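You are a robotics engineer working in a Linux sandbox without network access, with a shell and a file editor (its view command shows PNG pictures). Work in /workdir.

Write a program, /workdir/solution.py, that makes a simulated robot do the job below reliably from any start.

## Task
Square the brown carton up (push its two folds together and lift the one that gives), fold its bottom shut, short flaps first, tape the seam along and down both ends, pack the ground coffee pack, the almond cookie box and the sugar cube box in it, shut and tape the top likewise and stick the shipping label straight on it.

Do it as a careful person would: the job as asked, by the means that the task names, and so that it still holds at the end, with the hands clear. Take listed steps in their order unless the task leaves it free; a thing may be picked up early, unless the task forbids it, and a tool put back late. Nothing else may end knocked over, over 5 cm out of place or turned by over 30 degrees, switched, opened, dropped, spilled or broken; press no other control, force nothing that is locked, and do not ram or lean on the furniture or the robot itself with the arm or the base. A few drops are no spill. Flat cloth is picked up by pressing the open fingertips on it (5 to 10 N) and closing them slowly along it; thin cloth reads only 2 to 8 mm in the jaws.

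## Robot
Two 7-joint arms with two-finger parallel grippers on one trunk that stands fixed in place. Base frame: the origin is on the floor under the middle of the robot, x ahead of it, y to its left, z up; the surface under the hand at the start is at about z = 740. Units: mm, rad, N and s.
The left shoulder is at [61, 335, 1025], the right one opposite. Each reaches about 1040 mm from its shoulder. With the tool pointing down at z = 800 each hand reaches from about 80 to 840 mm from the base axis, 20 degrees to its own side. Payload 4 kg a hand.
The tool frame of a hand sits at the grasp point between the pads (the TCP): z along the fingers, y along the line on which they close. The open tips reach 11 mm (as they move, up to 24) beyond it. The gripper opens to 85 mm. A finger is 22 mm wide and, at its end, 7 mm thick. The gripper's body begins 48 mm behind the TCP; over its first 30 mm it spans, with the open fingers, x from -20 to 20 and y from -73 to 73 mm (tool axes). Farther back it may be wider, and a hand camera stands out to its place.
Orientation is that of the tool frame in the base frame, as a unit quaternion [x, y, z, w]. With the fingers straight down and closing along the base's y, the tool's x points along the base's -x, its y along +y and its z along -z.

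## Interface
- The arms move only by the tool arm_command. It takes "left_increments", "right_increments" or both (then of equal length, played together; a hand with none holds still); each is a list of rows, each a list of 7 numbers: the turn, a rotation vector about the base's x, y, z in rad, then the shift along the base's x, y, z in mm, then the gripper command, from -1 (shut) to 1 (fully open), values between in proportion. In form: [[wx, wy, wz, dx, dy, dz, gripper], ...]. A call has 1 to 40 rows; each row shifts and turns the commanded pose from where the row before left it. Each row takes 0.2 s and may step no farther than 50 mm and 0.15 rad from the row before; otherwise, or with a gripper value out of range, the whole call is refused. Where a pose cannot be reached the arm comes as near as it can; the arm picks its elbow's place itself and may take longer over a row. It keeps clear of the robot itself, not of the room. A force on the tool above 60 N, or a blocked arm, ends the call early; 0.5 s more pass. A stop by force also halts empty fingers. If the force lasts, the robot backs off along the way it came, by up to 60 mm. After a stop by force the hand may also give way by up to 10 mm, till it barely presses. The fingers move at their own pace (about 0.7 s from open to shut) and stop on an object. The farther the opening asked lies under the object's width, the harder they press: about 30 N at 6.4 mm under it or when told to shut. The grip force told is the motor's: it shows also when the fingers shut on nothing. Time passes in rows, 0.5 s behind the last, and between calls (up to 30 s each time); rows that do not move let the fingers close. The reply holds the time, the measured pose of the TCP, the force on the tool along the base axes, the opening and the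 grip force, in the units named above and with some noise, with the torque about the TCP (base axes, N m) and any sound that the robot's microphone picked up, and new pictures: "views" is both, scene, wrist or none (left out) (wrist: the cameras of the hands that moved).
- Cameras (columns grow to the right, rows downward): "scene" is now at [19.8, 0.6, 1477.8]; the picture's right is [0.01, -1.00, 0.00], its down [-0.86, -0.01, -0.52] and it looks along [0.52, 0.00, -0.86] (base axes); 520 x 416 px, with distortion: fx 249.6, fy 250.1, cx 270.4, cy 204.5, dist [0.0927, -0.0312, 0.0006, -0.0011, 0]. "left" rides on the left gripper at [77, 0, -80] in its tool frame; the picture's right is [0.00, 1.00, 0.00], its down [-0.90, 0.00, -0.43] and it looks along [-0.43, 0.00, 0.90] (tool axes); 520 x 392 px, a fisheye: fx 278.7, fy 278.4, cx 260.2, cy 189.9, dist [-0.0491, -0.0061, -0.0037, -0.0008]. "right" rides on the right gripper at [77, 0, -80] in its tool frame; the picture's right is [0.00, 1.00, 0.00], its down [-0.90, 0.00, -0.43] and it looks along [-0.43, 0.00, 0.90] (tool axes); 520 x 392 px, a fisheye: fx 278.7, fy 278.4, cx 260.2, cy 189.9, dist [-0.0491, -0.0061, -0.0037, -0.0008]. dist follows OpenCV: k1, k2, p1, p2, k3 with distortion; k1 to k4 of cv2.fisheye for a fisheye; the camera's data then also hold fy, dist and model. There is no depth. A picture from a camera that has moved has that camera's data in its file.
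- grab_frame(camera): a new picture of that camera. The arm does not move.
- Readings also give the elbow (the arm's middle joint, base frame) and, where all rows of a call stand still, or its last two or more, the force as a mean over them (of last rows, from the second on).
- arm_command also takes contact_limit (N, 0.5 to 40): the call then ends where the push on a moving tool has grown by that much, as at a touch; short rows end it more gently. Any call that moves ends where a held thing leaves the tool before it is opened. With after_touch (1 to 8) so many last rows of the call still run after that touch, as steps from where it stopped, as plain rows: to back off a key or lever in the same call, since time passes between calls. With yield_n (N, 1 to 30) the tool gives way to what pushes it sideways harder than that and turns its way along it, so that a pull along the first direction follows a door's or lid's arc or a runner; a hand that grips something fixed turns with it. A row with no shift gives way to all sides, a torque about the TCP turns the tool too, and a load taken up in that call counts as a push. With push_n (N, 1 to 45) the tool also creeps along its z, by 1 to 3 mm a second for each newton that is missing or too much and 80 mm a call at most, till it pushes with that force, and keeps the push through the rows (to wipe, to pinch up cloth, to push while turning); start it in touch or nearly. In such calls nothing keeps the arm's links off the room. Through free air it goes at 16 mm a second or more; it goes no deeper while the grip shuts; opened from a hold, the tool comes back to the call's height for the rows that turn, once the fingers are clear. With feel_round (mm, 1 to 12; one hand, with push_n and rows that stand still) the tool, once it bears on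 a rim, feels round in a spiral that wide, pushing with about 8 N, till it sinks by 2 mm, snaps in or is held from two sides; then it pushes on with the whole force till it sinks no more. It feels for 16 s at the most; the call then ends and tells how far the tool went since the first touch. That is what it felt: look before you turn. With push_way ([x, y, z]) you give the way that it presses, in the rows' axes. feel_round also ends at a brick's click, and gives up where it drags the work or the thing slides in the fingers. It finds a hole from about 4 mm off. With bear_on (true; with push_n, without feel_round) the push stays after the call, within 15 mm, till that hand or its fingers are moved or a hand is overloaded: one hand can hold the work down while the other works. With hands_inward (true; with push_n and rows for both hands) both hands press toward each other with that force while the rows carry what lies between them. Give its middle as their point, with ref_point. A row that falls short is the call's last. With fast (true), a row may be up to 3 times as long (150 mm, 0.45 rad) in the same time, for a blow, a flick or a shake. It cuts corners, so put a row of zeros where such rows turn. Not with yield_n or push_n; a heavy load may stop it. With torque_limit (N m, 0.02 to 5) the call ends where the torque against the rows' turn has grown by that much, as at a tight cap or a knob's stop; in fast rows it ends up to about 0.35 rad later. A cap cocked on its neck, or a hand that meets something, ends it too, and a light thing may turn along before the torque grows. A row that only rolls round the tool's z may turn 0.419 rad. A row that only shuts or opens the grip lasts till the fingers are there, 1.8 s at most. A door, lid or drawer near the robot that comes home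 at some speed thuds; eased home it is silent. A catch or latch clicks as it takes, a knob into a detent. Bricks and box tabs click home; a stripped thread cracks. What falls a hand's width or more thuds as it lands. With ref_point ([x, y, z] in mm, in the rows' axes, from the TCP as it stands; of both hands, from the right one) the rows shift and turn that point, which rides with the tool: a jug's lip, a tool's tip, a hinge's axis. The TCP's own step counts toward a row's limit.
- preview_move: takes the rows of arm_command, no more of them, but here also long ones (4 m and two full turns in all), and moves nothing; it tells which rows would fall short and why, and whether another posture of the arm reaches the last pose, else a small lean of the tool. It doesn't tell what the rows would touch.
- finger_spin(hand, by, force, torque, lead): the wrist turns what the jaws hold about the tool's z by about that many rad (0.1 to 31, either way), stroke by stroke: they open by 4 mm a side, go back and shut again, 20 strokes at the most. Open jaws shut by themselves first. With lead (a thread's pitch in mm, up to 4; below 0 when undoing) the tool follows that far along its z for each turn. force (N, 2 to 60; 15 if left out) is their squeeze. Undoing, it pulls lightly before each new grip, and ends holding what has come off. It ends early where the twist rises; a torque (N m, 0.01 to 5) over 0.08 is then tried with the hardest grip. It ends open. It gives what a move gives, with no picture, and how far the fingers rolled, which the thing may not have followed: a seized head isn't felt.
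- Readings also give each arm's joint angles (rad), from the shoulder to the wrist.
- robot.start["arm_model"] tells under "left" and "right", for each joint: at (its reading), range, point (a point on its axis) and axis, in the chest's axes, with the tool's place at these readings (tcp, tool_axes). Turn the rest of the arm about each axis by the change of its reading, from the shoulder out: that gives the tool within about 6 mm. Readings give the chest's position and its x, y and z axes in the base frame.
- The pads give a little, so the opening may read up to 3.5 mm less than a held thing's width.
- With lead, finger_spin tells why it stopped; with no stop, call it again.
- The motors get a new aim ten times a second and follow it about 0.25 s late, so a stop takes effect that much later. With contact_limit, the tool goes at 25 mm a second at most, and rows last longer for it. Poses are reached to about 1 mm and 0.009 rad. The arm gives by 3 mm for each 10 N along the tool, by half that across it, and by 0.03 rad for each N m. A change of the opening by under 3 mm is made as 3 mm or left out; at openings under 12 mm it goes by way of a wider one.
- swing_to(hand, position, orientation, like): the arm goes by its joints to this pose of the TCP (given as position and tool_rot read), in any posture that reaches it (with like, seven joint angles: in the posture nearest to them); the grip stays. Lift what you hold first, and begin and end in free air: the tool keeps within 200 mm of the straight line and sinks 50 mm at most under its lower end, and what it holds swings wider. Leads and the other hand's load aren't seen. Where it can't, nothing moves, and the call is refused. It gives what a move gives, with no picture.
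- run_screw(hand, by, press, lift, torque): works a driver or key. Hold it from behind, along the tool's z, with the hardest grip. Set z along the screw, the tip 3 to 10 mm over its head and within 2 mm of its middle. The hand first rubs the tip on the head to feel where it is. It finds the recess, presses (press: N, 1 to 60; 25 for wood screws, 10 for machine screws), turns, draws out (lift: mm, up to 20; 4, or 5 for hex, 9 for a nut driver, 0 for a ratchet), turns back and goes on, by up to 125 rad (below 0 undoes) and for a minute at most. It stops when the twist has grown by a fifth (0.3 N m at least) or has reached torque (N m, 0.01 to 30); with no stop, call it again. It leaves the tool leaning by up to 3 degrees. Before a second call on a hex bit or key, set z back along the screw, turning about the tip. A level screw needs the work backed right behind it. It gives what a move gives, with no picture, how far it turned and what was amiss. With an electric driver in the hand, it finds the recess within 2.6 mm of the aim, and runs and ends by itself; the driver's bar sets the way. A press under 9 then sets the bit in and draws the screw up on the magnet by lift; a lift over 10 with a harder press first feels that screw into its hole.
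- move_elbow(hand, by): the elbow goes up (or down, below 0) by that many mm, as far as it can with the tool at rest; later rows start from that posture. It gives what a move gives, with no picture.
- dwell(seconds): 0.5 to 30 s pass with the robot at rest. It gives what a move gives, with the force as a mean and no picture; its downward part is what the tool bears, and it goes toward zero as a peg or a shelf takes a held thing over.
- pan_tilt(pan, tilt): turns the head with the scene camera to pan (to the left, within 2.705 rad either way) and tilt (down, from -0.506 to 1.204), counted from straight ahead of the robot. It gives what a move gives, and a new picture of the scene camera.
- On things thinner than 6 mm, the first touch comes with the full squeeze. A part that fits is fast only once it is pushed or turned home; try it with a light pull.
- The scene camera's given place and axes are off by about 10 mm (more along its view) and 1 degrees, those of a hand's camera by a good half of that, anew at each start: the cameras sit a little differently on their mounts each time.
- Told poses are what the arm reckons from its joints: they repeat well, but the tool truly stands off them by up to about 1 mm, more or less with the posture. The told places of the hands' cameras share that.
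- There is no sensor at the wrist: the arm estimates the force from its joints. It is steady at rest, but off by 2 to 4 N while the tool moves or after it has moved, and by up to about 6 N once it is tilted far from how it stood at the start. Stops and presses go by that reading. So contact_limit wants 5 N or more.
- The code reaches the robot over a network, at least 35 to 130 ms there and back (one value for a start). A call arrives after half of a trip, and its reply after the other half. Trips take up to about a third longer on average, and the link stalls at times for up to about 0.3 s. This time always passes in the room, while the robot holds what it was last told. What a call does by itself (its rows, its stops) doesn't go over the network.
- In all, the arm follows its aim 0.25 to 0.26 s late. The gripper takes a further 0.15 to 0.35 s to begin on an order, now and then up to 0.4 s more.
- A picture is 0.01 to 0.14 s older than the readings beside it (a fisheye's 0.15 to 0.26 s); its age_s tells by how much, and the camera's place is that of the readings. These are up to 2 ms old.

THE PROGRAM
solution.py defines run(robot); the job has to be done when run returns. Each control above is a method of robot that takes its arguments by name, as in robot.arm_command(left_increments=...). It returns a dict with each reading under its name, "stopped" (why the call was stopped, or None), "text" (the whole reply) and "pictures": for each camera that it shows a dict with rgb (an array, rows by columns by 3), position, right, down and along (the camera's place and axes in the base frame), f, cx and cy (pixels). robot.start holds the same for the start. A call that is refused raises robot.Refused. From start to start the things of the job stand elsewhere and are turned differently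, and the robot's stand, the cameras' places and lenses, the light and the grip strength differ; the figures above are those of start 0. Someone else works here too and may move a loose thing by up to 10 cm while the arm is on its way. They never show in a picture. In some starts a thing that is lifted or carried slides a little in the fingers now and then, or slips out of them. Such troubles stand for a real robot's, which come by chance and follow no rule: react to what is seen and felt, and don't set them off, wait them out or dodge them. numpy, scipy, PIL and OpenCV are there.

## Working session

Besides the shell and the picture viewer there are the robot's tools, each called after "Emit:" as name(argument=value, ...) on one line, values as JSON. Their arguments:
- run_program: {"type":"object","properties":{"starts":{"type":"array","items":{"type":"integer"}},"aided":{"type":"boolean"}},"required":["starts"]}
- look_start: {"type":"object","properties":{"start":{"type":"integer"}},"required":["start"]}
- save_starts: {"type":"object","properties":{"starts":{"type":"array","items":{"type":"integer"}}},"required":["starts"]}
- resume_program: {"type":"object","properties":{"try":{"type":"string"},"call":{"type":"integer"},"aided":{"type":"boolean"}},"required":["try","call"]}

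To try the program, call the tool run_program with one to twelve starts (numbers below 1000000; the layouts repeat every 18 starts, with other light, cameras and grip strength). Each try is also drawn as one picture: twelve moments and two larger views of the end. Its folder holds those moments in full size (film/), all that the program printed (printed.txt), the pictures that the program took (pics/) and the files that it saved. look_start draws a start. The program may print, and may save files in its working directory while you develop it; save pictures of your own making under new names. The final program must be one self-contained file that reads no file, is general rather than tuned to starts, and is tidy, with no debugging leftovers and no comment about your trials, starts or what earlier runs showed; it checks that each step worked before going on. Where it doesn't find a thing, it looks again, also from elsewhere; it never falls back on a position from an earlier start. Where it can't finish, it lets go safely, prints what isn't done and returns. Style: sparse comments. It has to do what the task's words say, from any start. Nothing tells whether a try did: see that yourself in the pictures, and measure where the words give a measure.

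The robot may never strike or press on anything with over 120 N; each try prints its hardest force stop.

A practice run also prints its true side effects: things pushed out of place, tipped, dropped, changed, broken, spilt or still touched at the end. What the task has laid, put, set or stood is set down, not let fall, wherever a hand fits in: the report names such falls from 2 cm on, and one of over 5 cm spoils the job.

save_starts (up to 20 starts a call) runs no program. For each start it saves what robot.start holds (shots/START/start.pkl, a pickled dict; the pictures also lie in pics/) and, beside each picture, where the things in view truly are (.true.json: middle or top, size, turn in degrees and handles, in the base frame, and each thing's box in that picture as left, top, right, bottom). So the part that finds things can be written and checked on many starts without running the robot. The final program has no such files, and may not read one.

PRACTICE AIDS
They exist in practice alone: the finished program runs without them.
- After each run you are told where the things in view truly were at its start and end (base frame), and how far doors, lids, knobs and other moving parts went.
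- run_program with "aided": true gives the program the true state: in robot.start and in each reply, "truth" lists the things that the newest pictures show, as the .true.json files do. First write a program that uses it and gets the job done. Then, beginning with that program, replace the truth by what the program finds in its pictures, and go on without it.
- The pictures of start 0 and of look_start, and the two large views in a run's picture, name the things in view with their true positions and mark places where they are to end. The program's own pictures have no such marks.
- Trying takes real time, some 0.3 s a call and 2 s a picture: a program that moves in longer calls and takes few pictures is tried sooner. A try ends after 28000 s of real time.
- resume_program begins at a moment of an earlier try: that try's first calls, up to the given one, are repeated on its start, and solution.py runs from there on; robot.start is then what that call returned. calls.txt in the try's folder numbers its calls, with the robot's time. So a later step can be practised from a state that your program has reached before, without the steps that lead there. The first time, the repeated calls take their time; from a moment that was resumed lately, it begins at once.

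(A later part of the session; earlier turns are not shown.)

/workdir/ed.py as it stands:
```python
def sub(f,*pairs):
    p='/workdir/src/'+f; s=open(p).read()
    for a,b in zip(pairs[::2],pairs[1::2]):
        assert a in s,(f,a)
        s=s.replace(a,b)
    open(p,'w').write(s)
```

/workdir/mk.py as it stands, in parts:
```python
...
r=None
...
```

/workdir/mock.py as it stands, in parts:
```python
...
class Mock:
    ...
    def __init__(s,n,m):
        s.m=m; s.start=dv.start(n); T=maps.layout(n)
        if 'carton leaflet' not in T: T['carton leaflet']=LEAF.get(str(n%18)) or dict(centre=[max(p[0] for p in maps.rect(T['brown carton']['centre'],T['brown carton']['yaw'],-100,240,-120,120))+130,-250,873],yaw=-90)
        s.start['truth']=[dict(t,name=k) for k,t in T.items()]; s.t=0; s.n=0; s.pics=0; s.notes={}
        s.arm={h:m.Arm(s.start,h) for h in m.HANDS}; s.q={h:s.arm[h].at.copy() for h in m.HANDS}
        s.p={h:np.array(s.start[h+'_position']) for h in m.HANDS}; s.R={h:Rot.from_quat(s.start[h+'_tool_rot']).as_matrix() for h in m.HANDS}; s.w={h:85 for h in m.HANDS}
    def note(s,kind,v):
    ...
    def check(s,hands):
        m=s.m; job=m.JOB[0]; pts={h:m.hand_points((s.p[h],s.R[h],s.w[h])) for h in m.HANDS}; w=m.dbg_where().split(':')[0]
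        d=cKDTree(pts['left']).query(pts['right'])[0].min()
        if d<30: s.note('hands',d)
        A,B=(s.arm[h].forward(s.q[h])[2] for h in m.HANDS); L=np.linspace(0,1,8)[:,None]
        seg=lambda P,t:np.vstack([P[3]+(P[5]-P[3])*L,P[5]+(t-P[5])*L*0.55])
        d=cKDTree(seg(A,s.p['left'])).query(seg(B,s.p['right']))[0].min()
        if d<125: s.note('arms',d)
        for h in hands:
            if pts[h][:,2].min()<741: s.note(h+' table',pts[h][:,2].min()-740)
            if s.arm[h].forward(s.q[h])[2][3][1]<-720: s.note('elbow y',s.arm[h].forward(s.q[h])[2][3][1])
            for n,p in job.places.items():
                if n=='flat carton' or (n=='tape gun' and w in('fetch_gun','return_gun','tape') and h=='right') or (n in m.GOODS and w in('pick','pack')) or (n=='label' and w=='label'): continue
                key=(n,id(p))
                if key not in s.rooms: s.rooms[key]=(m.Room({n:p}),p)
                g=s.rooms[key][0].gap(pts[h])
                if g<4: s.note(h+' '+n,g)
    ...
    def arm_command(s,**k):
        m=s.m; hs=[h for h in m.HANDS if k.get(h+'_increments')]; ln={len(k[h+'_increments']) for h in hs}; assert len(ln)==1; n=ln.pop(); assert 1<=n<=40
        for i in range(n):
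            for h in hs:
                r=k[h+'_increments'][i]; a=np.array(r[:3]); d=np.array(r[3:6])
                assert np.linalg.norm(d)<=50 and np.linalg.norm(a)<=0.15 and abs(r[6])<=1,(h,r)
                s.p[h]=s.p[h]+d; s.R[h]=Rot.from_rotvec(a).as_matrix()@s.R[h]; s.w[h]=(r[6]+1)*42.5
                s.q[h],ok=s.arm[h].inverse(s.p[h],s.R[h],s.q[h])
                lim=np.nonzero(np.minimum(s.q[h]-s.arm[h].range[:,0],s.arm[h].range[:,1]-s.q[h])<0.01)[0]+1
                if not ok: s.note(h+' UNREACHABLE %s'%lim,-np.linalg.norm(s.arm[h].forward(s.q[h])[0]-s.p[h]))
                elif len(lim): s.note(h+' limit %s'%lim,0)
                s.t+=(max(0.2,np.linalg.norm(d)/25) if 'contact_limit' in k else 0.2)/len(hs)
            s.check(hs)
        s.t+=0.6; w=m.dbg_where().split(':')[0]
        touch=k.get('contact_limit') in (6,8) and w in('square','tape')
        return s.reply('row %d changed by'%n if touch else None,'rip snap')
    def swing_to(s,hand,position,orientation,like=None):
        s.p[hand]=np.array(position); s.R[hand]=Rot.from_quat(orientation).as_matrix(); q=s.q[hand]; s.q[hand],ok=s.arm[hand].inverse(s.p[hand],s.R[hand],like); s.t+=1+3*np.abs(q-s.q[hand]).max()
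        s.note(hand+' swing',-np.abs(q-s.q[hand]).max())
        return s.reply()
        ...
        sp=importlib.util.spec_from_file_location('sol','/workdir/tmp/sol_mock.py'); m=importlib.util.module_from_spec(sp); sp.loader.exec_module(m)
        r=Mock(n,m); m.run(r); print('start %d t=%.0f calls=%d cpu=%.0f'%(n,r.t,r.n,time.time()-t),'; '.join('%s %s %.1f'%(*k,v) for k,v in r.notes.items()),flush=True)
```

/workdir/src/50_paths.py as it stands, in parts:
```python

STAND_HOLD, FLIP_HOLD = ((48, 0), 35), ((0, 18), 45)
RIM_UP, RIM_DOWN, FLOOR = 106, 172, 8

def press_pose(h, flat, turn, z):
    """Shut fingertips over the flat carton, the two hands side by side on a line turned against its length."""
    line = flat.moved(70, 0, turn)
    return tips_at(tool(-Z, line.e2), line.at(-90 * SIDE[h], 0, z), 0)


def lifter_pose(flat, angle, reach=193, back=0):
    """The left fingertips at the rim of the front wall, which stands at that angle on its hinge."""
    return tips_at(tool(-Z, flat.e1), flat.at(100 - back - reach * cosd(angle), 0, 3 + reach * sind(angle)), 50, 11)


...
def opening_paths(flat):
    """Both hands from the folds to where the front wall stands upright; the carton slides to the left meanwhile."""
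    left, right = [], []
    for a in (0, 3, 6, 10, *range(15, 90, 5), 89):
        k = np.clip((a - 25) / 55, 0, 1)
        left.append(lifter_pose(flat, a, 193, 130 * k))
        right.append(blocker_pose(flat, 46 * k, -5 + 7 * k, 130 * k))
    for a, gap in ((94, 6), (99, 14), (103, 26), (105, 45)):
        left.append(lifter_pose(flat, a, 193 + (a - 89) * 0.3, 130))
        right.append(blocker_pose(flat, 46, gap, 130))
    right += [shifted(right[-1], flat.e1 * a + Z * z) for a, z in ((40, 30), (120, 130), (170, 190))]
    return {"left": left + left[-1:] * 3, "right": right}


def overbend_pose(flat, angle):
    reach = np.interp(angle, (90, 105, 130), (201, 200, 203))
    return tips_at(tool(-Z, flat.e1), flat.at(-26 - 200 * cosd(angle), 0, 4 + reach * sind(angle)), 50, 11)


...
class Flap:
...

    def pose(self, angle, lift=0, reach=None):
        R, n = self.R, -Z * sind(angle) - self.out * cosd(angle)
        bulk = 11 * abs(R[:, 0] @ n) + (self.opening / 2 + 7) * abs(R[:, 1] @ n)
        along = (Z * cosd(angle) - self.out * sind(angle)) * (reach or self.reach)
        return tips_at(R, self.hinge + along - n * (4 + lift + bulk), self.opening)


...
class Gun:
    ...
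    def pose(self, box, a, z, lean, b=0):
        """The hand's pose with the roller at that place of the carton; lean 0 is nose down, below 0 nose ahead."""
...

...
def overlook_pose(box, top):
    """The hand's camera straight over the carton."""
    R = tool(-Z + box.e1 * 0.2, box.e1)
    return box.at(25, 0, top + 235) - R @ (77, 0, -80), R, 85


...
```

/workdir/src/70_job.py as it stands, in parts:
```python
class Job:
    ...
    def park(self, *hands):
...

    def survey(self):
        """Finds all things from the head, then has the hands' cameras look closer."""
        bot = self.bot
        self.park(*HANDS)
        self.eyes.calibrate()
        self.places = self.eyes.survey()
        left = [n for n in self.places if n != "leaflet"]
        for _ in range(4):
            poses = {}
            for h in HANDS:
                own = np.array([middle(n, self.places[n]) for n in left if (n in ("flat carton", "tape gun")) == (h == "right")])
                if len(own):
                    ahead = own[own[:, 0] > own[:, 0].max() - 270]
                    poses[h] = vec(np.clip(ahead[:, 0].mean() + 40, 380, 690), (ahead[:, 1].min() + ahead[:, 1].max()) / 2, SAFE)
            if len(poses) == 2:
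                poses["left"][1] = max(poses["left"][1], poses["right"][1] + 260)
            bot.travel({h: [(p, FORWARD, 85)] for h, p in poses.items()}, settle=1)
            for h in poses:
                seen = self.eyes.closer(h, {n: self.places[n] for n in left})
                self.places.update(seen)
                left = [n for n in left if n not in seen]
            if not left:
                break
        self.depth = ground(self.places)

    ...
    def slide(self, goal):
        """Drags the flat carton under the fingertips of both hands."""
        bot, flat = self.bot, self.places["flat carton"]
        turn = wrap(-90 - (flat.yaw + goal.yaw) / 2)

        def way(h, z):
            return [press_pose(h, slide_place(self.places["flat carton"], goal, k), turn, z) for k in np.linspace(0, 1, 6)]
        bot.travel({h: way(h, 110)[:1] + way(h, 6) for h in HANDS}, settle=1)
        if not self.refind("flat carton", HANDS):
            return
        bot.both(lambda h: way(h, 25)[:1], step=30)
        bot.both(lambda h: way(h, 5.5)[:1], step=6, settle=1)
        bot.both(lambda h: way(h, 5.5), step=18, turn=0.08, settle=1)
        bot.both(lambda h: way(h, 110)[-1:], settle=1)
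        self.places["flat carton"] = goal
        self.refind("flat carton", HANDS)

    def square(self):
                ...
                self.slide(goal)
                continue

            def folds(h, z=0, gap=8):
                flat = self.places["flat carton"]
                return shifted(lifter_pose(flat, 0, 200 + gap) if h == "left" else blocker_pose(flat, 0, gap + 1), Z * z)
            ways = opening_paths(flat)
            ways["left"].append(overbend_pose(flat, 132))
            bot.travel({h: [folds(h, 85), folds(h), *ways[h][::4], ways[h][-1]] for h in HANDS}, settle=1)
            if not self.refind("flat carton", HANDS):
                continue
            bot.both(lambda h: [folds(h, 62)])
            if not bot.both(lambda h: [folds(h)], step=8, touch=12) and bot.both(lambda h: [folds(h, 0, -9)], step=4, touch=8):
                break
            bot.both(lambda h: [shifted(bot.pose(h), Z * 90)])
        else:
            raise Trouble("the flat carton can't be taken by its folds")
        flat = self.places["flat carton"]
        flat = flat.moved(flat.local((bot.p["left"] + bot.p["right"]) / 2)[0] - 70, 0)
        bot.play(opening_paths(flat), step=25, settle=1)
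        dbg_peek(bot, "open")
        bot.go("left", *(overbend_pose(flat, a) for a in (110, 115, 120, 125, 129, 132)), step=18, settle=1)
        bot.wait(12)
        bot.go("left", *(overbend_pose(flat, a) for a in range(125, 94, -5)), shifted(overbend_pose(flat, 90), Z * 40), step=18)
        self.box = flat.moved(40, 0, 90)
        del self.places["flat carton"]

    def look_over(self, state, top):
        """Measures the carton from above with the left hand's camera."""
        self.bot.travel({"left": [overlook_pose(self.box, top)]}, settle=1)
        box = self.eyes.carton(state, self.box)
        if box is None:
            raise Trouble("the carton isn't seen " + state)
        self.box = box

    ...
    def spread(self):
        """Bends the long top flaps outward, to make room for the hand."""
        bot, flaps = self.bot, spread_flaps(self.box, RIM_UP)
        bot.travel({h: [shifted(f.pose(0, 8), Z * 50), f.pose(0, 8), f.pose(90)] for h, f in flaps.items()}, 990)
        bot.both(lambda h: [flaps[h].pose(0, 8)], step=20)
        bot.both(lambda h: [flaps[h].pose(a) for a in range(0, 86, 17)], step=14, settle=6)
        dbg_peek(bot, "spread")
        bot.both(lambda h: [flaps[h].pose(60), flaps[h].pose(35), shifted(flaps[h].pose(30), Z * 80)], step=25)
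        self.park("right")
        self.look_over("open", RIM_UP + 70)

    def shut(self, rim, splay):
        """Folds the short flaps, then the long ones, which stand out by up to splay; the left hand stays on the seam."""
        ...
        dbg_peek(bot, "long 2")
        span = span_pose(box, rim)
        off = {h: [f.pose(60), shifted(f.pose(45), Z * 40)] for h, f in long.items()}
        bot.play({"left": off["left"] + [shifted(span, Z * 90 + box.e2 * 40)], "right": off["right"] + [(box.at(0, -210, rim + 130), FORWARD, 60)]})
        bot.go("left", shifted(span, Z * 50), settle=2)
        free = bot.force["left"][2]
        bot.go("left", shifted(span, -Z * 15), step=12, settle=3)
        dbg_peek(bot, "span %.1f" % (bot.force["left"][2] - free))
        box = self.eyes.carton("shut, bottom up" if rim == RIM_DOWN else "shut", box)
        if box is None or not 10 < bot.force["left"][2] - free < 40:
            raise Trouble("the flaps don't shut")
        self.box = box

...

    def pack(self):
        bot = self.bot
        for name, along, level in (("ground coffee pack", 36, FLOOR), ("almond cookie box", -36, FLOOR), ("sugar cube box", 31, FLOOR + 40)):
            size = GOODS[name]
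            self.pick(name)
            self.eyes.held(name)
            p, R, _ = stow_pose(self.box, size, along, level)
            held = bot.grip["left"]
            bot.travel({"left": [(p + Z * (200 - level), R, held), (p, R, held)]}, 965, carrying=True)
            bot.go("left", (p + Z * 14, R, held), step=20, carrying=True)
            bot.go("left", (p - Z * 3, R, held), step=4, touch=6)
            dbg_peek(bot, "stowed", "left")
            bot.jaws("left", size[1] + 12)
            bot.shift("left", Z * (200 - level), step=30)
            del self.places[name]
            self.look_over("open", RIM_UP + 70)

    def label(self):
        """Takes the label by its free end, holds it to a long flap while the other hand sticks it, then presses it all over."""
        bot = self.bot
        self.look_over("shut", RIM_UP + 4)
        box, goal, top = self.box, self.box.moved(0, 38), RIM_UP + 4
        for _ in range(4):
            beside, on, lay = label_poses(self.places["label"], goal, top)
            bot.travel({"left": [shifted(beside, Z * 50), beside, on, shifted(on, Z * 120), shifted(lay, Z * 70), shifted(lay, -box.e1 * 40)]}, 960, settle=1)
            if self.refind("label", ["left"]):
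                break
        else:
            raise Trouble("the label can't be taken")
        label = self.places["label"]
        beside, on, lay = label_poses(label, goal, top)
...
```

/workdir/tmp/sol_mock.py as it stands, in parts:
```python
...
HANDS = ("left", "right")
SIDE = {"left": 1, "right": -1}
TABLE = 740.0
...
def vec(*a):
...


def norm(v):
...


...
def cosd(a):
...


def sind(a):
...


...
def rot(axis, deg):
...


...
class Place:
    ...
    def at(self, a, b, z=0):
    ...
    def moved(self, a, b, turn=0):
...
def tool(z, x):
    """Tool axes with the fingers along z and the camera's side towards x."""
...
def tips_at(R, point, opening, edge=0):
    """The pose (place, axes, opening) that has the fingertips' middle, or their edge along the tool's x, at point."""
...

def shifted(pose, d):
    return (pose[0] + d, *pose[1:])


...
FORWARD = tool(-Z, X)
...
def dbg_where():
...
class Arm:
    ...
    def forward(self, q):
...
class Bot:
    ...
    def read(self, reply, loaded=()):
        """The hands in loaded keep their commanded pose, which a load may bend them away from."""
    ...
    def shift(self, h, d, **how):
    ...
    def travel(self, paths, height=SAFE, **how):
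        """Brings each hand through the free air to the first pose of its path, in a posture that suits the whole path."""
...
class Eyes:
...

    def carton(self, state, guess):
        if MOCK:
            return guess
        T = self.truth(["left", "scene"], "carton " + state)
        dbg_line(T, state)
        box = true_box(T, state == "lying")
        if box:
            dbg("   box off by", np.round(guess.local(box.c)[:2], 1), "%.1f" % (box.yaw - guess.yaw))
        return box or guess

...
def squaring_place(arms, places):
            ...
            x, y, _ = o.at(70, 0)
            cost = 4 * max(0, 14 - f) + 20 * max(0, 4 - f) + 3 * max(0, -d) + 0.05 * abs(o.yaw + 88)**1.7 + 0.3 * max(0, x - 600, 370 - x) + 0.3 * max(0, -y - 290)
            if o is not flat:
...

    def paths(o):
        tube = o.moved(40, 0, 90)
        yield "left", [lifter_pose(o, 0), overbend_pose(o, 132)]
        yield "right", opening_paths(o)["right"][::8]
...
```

```bash
cd /workdir && python3 - <<'EOF'
from ed import sub
sub('00_base.py','''def shifted(pose, d):''','''def touching(R, point, n, opening):
    """The pose in which the fingertips, pushing along n, just touch the plane through point."""
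    return tips_at(R, point - n * (11 * abs(R[:, 0] @ n) + (opening / 2 + 7) * abs(R[:, 1] @ n)), opening)


def within_reach(h, point, R):
    """The axes R of a hand that points down, leaned towards its shoulder as far as it must to reach point."""
    way = (point - vec(61, 335 * SIDE[h], 0)) * (1, 1, 0)
    most = math.sqrt(680**2 - (point[2] - 755)**2)
    return rot(np.cross(way, Z), np.clip((norm(way) - most) / 4.5, 0, 40)) @ R


def shifted(pose, d):''')
sub('50_paths.py','''    return tips_at(tool(-Z, line.e2), line.at(-90 * SIDE[h], 0, z), 0)''','''    point = line.at(-90 * SIDE[h], 0, z)
    return touching(within_reach(h, point * (1, 1, 0) + Z * 860, tool(-Z, line.e2)), point, -Z, 0)''',
'''    return tips_at(tool(-Z, flat.e1), flat.at(100 - back - reach * cosd(angle), 0, 3 + reach * sind(angle)), 50, 11)
''','''    return tips_at(lifter_axes(flat, angle), flat.at(100 - back - reach * cosd(angle), 0, 3 + reach * sind(angle)), 50, 11)
''','''def lifter_pose(''','''def lifter_axes(flat, angle):
    return rot(flat.e2, -np.interp(angle, (40, 85, 132), (0, 18, 26))) @ tool(-Z, flat.e1)


def lifter_pose(''',"193, 130 * k","193, SHOVE * k","k, 130 * k","k, SHOVE * k","* 0.3, 130)","* 0.3, SHOVE)","46, gap, 130)","46, gap, SHOVE)",
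"tips_at(tool(-Z, flat.e1), flat.at(-26 - 200 * cosd(angle), 0, 4 + reach * sind(angle)), 50, 11)","tips_at(lifter_axes(flat, angle), flat.at(104 - SHOVE - 200 * cosd(angle), 0, 6.5 + reach * sind(angle)), 50, 11)",
"RIM_UP, RIM_DOWN, FLOOR = 106, 172, 8","RIM_UP, RIM_DOWN, FLOOR, SHOVE = 106, 172, 8, 165",
'''        R, n = self.R, -Z * sind(angle) - self.out * cosd(angle)
        bulk = 11 * abs(R[:, 0] @ n) + (self.opening / 2 + 7) * abs(R[:, 1] @ n)
        along = (Z * cosd(angle) - self.out * sind(angle)) * (reach or self.reach)
        return tips_at(R, self.hinge + along - n * (4 + lift + bulk), self.opening)
''','''        n, along = -Z * sind(angle) - self.out * cosd(angle), Z * cosd(angle) - self.out * sind(angle)
        return touching(self.R, self.hinge + along * self.reach - n * (4 + lift), n, self.opening)
''',"def pose(self, angle, lift=0, reach=None)","def pose(self, angle, lift=0)",
"(((48, 0), 35)" if 0 else "((48, 0), 35)","((52, 0), 35)",
'"""The hand\'s camera straight over the carton."""','"""The right hand with its camera straight over the carton."""')
sub('60_plan.py',"tube = o.moved(40, 0, 90)","tube = o.moved(170 - SHOVE, 0, 90)",
"0.3 * max(0, x - 600, 370 - x) + 0.3 * max(0, -y - 290)","0.3 * max(0, 380 - x)\n            cost += 0.8 * max(0, norm((o.at(140 - SHOVE, 0) - (61, 335, TABLE))) - 700)",
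'[lifter_pose(o, 0), overbend_pose(o, 132)]','[lifter_pose(o, 0), overbend_pose(o, 100), overbend_pose(o, 132)]')
sub('70_job.py',"self.box = flat.moved(40, 0, 90)","self.box = flat.moved(170 - SHOVE, 0, 90)",
'''        """Measures the carton from above with the left hand's camera."""
        self.bot.travel({"left": [overlook_pose(self.box, top)]}, settle=1)
        box = self.eyes.carton(state, self.box)
''','''        """Measures the carton from above with the right hand's camera; the left hand waits beside it."""
        p = self.bot.p["left"]
        aside = vec(430, max(p[1], self.box.c[1] + 270), max(p[2], 1000))
        self.bot.travel({"right": [overlook_pose(self.box, top)], "left": [(aside, FORWARD, 85)]}, 1000, settle=1)
        box = self.eyes.carton(state, self.box, "right")
''','''bot.travel({h: [(p, FORWARD, 85)] for h, p in poses.items()}, settle=1)''','''bot.travel({h: [(p, within_reach(h, p, FORWARD), 85)] for h, p in poses.items()}, settle=1)''',
"way(h, 6) for h in HANDS}, settle=1)","way(h, 6) for h in HANDS}, 880, settle=1)",
"ways[h][-1]] for h in HANDS}, settle=1)","ways[h][-1]] for h in HANDS}, 870, settle=1)",
'''        self.park("right")
        self.look_over("open", RIM_UP + 70)

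''','''        self.look_over("open", RIM_UP + 70)

''','''else "shut", box)''','''else "shut", box, "left")''',
'''            self.look_over("open", RIM_UP + 70)

    def label''','''            self.eyes.carton("open", self.box, "left")

    def label''','''    def pack(self):
        bot = self.bot
''','''    def pack(self):
        bot = self.bot
        self.park("right")
''','''        self.look_over("shut", RIM_UP + 4)
        box,''','''        self.look_over("shut", RIM_UP + 4)
        self.park("right")
        box,''','''        self.park("right")
        self.look_over("shut", top)
        self.park("left")
''','''        bot.travel({"right": [overlook_pose(box, top - 40)]}, 900, settle=1)
        self.eyes.carton("shut", box, "right")
        self.park("right")
''',"bot.shift(\"left\", Z * (200 - level), step=30)","bot.shift(\"left\", Z * (200 - level), step=30, settle=1)")
sub('45_truth.py','def carton(self, state, guess):','def carton(self, state, guess, cam):','["left", "scene"], "carton "','[cam, "scene"], "carton "')
s=open('/workdir/mock.py').read()
s=s.replace("            if s.arm[h].forward(s.q[h])[2][3][1]<-720: s.note('elbow y',s.arm[h].forward(s.q[h])[2][3][1])\n","")
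s=s.replace("if d<30: s.note('hands',d)","if d<(4 if w in('shut','tape') else 25): s.note('hands',d)")
s=s.replace("s.note(hand+' swing',-np.abs(q-s.q[hand]).max())","s.swings.append('%s%s%.0f'%(s.m.dbg_where()[:4],hand[0].upper()+'!'*int(q[5]*s.q[hand][5]<0),np.abs(q-s.q[hand]).max()))").replace("s.notes={}","s.notes={}; s.swings=[]")
s=s.replace("""'; '.join('%s %s %.1f'%(*k,v) for k,v in r.notes.items())""","""' '.join(r.swings),'\\n    ','; '.join('%s %s %.0f'%(*k,v) for k,v in list(r.notes.items())[:5])""").replace("UNREACHABLE","UNR")
open('/workdir/mock.py','w').write(s)
EOF
cat > mockall.sh <<'EOF'
#!/bin/bash
cd /workdir; python3 mk.py truth out=tmp/sol_mock.py >/dev/null || exit
(python3 mock.py ${1:-35} 0 2 4 6 8 10 12 14 16 > tmp/k1 2>&1 & python3 mock.py ${2:-0} 1 3 5 7 9 11 13 15 17 > tmp/k2 2>&1; wait); cat tmp/k1 tmp/k2 | sed -e 's/left/L/g;s/right/R/g' -e 's/ calls=[0-9]* cpu=[0-9]*//' | grep -v '^ *$' | cut -c1-200
EOF
chmod +x mockall.sh; ./mockall.sh
```

```text
start 0 t=500 stanR2 carrL!2 stanR1 retuR0 spreL4 pickL1 shutL3 labeL3 labeL!2 
     carry:956 R limit [6] 0; stand:964 R UNR [6] -7; stand:964 R limit [6] 0; shut:993 arms 118; shut:1009 L limit [7] 0
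start 2 t=535 survL3 slidL1 carrR1 shutL3 retuR0 flipL2 carrL1 carrR1 spreL!5 spreL3 pickL3 labeL2 
     carry:952 L limit [4] 0; carry:952 L UNR [4] -2; carry:956 L limit [4] 0; shut:1009 L limit [7] 0; shut:1009 L UNR [7] -0
start 4 t=466 carrL1 carrR1 spreL4 
     label:1155 L UNR [4] -33; label:1155 L UNR [4 5] -2; label:1155 L UNR [5] -84; label:1155 L UNR [5 7] -85; label:1158 L UNR [5 7] -47
start 6 t=490 survR3 carrL1 tapeR0 carrL0 carrR1 spreL4 packL3 labeL!3 
     pick:1105 L UNR [4 6] -373; pick:1105 L UNR [4] -334; pick:1105 L leaflet -57; pick:1108 L UNR [4] -325; pick:1108 L leaflet -69
start 8 t=513 carrL1 carrR1 shutL3 flipL3 carrL1 spreL!5 spreL3 labeL!3 
     slide:889 L almond cookie box -5; slide:890 L almond cookie box 2; shut:1009 L UNR [7] -0; shut:1009 L UNR [6 7] -18; shut:1010 L UNR [6 7] -2
start 10 t=475 stanL!3 spreL4 labeL!3 
start 12 t=500 survR3 stanR1 carrL1 carrR1 carrL0 spreL2 pickL1 shutL2 labeL3 labeL!2 
     shut:993 L UNR [4] -150; shut:1009 L UNR [7] -1; shut:1010 L UNR [7] -1; shut:1012 L UNR [7] -1; tape:1072 L UNR [7] -1
start 14 t=491 carrL1 carrR1 spreL4 shutL5 labeL3 labeL!2 
     shut:1009 L limit [7] 0; shut:1009 L UNR [7] -0; shut:1010 L UNR [7] -1; shut:1012 L UNR [7] -1; tape:1072 L UNR [7] -1
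start 16 t=498 survR3 carrL2 carrR1 spreL4 pickL1 shutL3 labeL3 labeL!2 
     pick:1108 L label 2; pick:1109 L label -9; pick:1111 L label 3; shut:1009 L UNR [7] -1; shut:1010 L UNR [7] -1
start 1 t=528 survR3 stanR1 carrL2 carrR0 tapeR2 retuR1 carrL!4 spreL!3 pickL1 shutL3 tapeR1 retuR1 labeL3 labeL!2 
     shut:1009 L UNR [7] -1; shut:1010 L UNR [7] -1; shut:1012 L UNR [7] -1; tape:1072 L UNR [7] -1
start 3 t=536 carrL1 carrR2 shutL6 tapeR2 retuR1 flipL3 carrL1 carrR1 spreL!3 pickL1 shutL3 tapeR1 retuR0 labeL3 labeL!2 
     shut:1009 L UNR [7] -1; shut:1010 L UNR [7] -1; shut:1012 L UNR [7] -1; tape:1072 L UNR [7] -1
start 5 t=464 tapeR1 retuR1 spreL4 tapeR1 retuR1 labeL2 
     pick:1108 L label -3; pick:1109 L label -16; pick:1111 L label 0
start 7 t=523 survR3 carrL2 carrR1 tapeR2 retuR1 carrL!4 spreL!3 shutL6 tapeR0 labeL3 labeL!3 
     shut:1009 L UNR [7] -0; shut:1010 L UNR [7] -1; shut:1012 L UNR [7] -1; tape:1072 L UNR [7] -0
start 9 t=461 tapeR1 retuR1 spreL4 tapeR1 labeL2 
     pick:1108 L label 1; pick:1109 L label -8
start 11 t=505 carrL1 shutL6 tapeR2 retuR1 flipL3 carrL1 carrR1 spreL!3 tapeR1 retuR0 labeL!3 
     shut:1009 L UNR [7] -1; shut:1010 L UNR [7] -1; shut:1012 L UNR [7] -1; tape:1072 L UNR [7] -1
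start 13 t=511 stanR2 shutL4 tapeR2 retuR1 flipL3 carrL1 spreL!3 shutL6 tapeR1 labeL3 
     shut:1009 L UNR [7] -1; shut:1010 L UNR [7] -1; shut:1012 L UNR [7] -1; tape:1072 L UNR [7] -1; label:1142 L UNR [6] -5
start 15 t=512 carrL1 carrR1 shutL6 tapeR1 retuR1 flipL3 carrL1 carrR1 spreL!3 packL3 tapeR1 labeL!2 
     square:913 R tape gun 4; square:920 R tape gun 4; shut:1009 L UNR [7] -1; shut:1010 L UNR [7] -1; shut:1012 L UNR [7] -1
start 17 t=545 survR3 carrL1 carrR1 shutL6 tapeR2 retuR1 flipL3 carrL1 carrR1 spreL!3 pickL2 shutL3 tapeR1 retuR1 labeL3 labeL!2 
     shut:1009 L UNR [7] -1; shut:1010 L UNR [7] -1; shut:1012 L UNR [7] -1; tape:1072 L UNR [7] -1
```

```bash
cd /workdir && ls && wc -l src/*
```

```text
__pycache__
build.sh
dev
dv.py
ed.py
kmap.py
lg
maps.py
mk.py
mock.py
mockall.sh
mont.py
pics
runs
shots
solution.py
src
start0
tmp
tools_view.py
  119 src/00_base.py
  120 src/05_dbg.py
   84 src/10_arm.py
  120 src/20_bot.py
   51 src/30_shapes.py
   85 src/45_truth.py
  153 src/50_paths.py
   95 src/60_plan.py
  373 src/70_job.py
 1200 total
```

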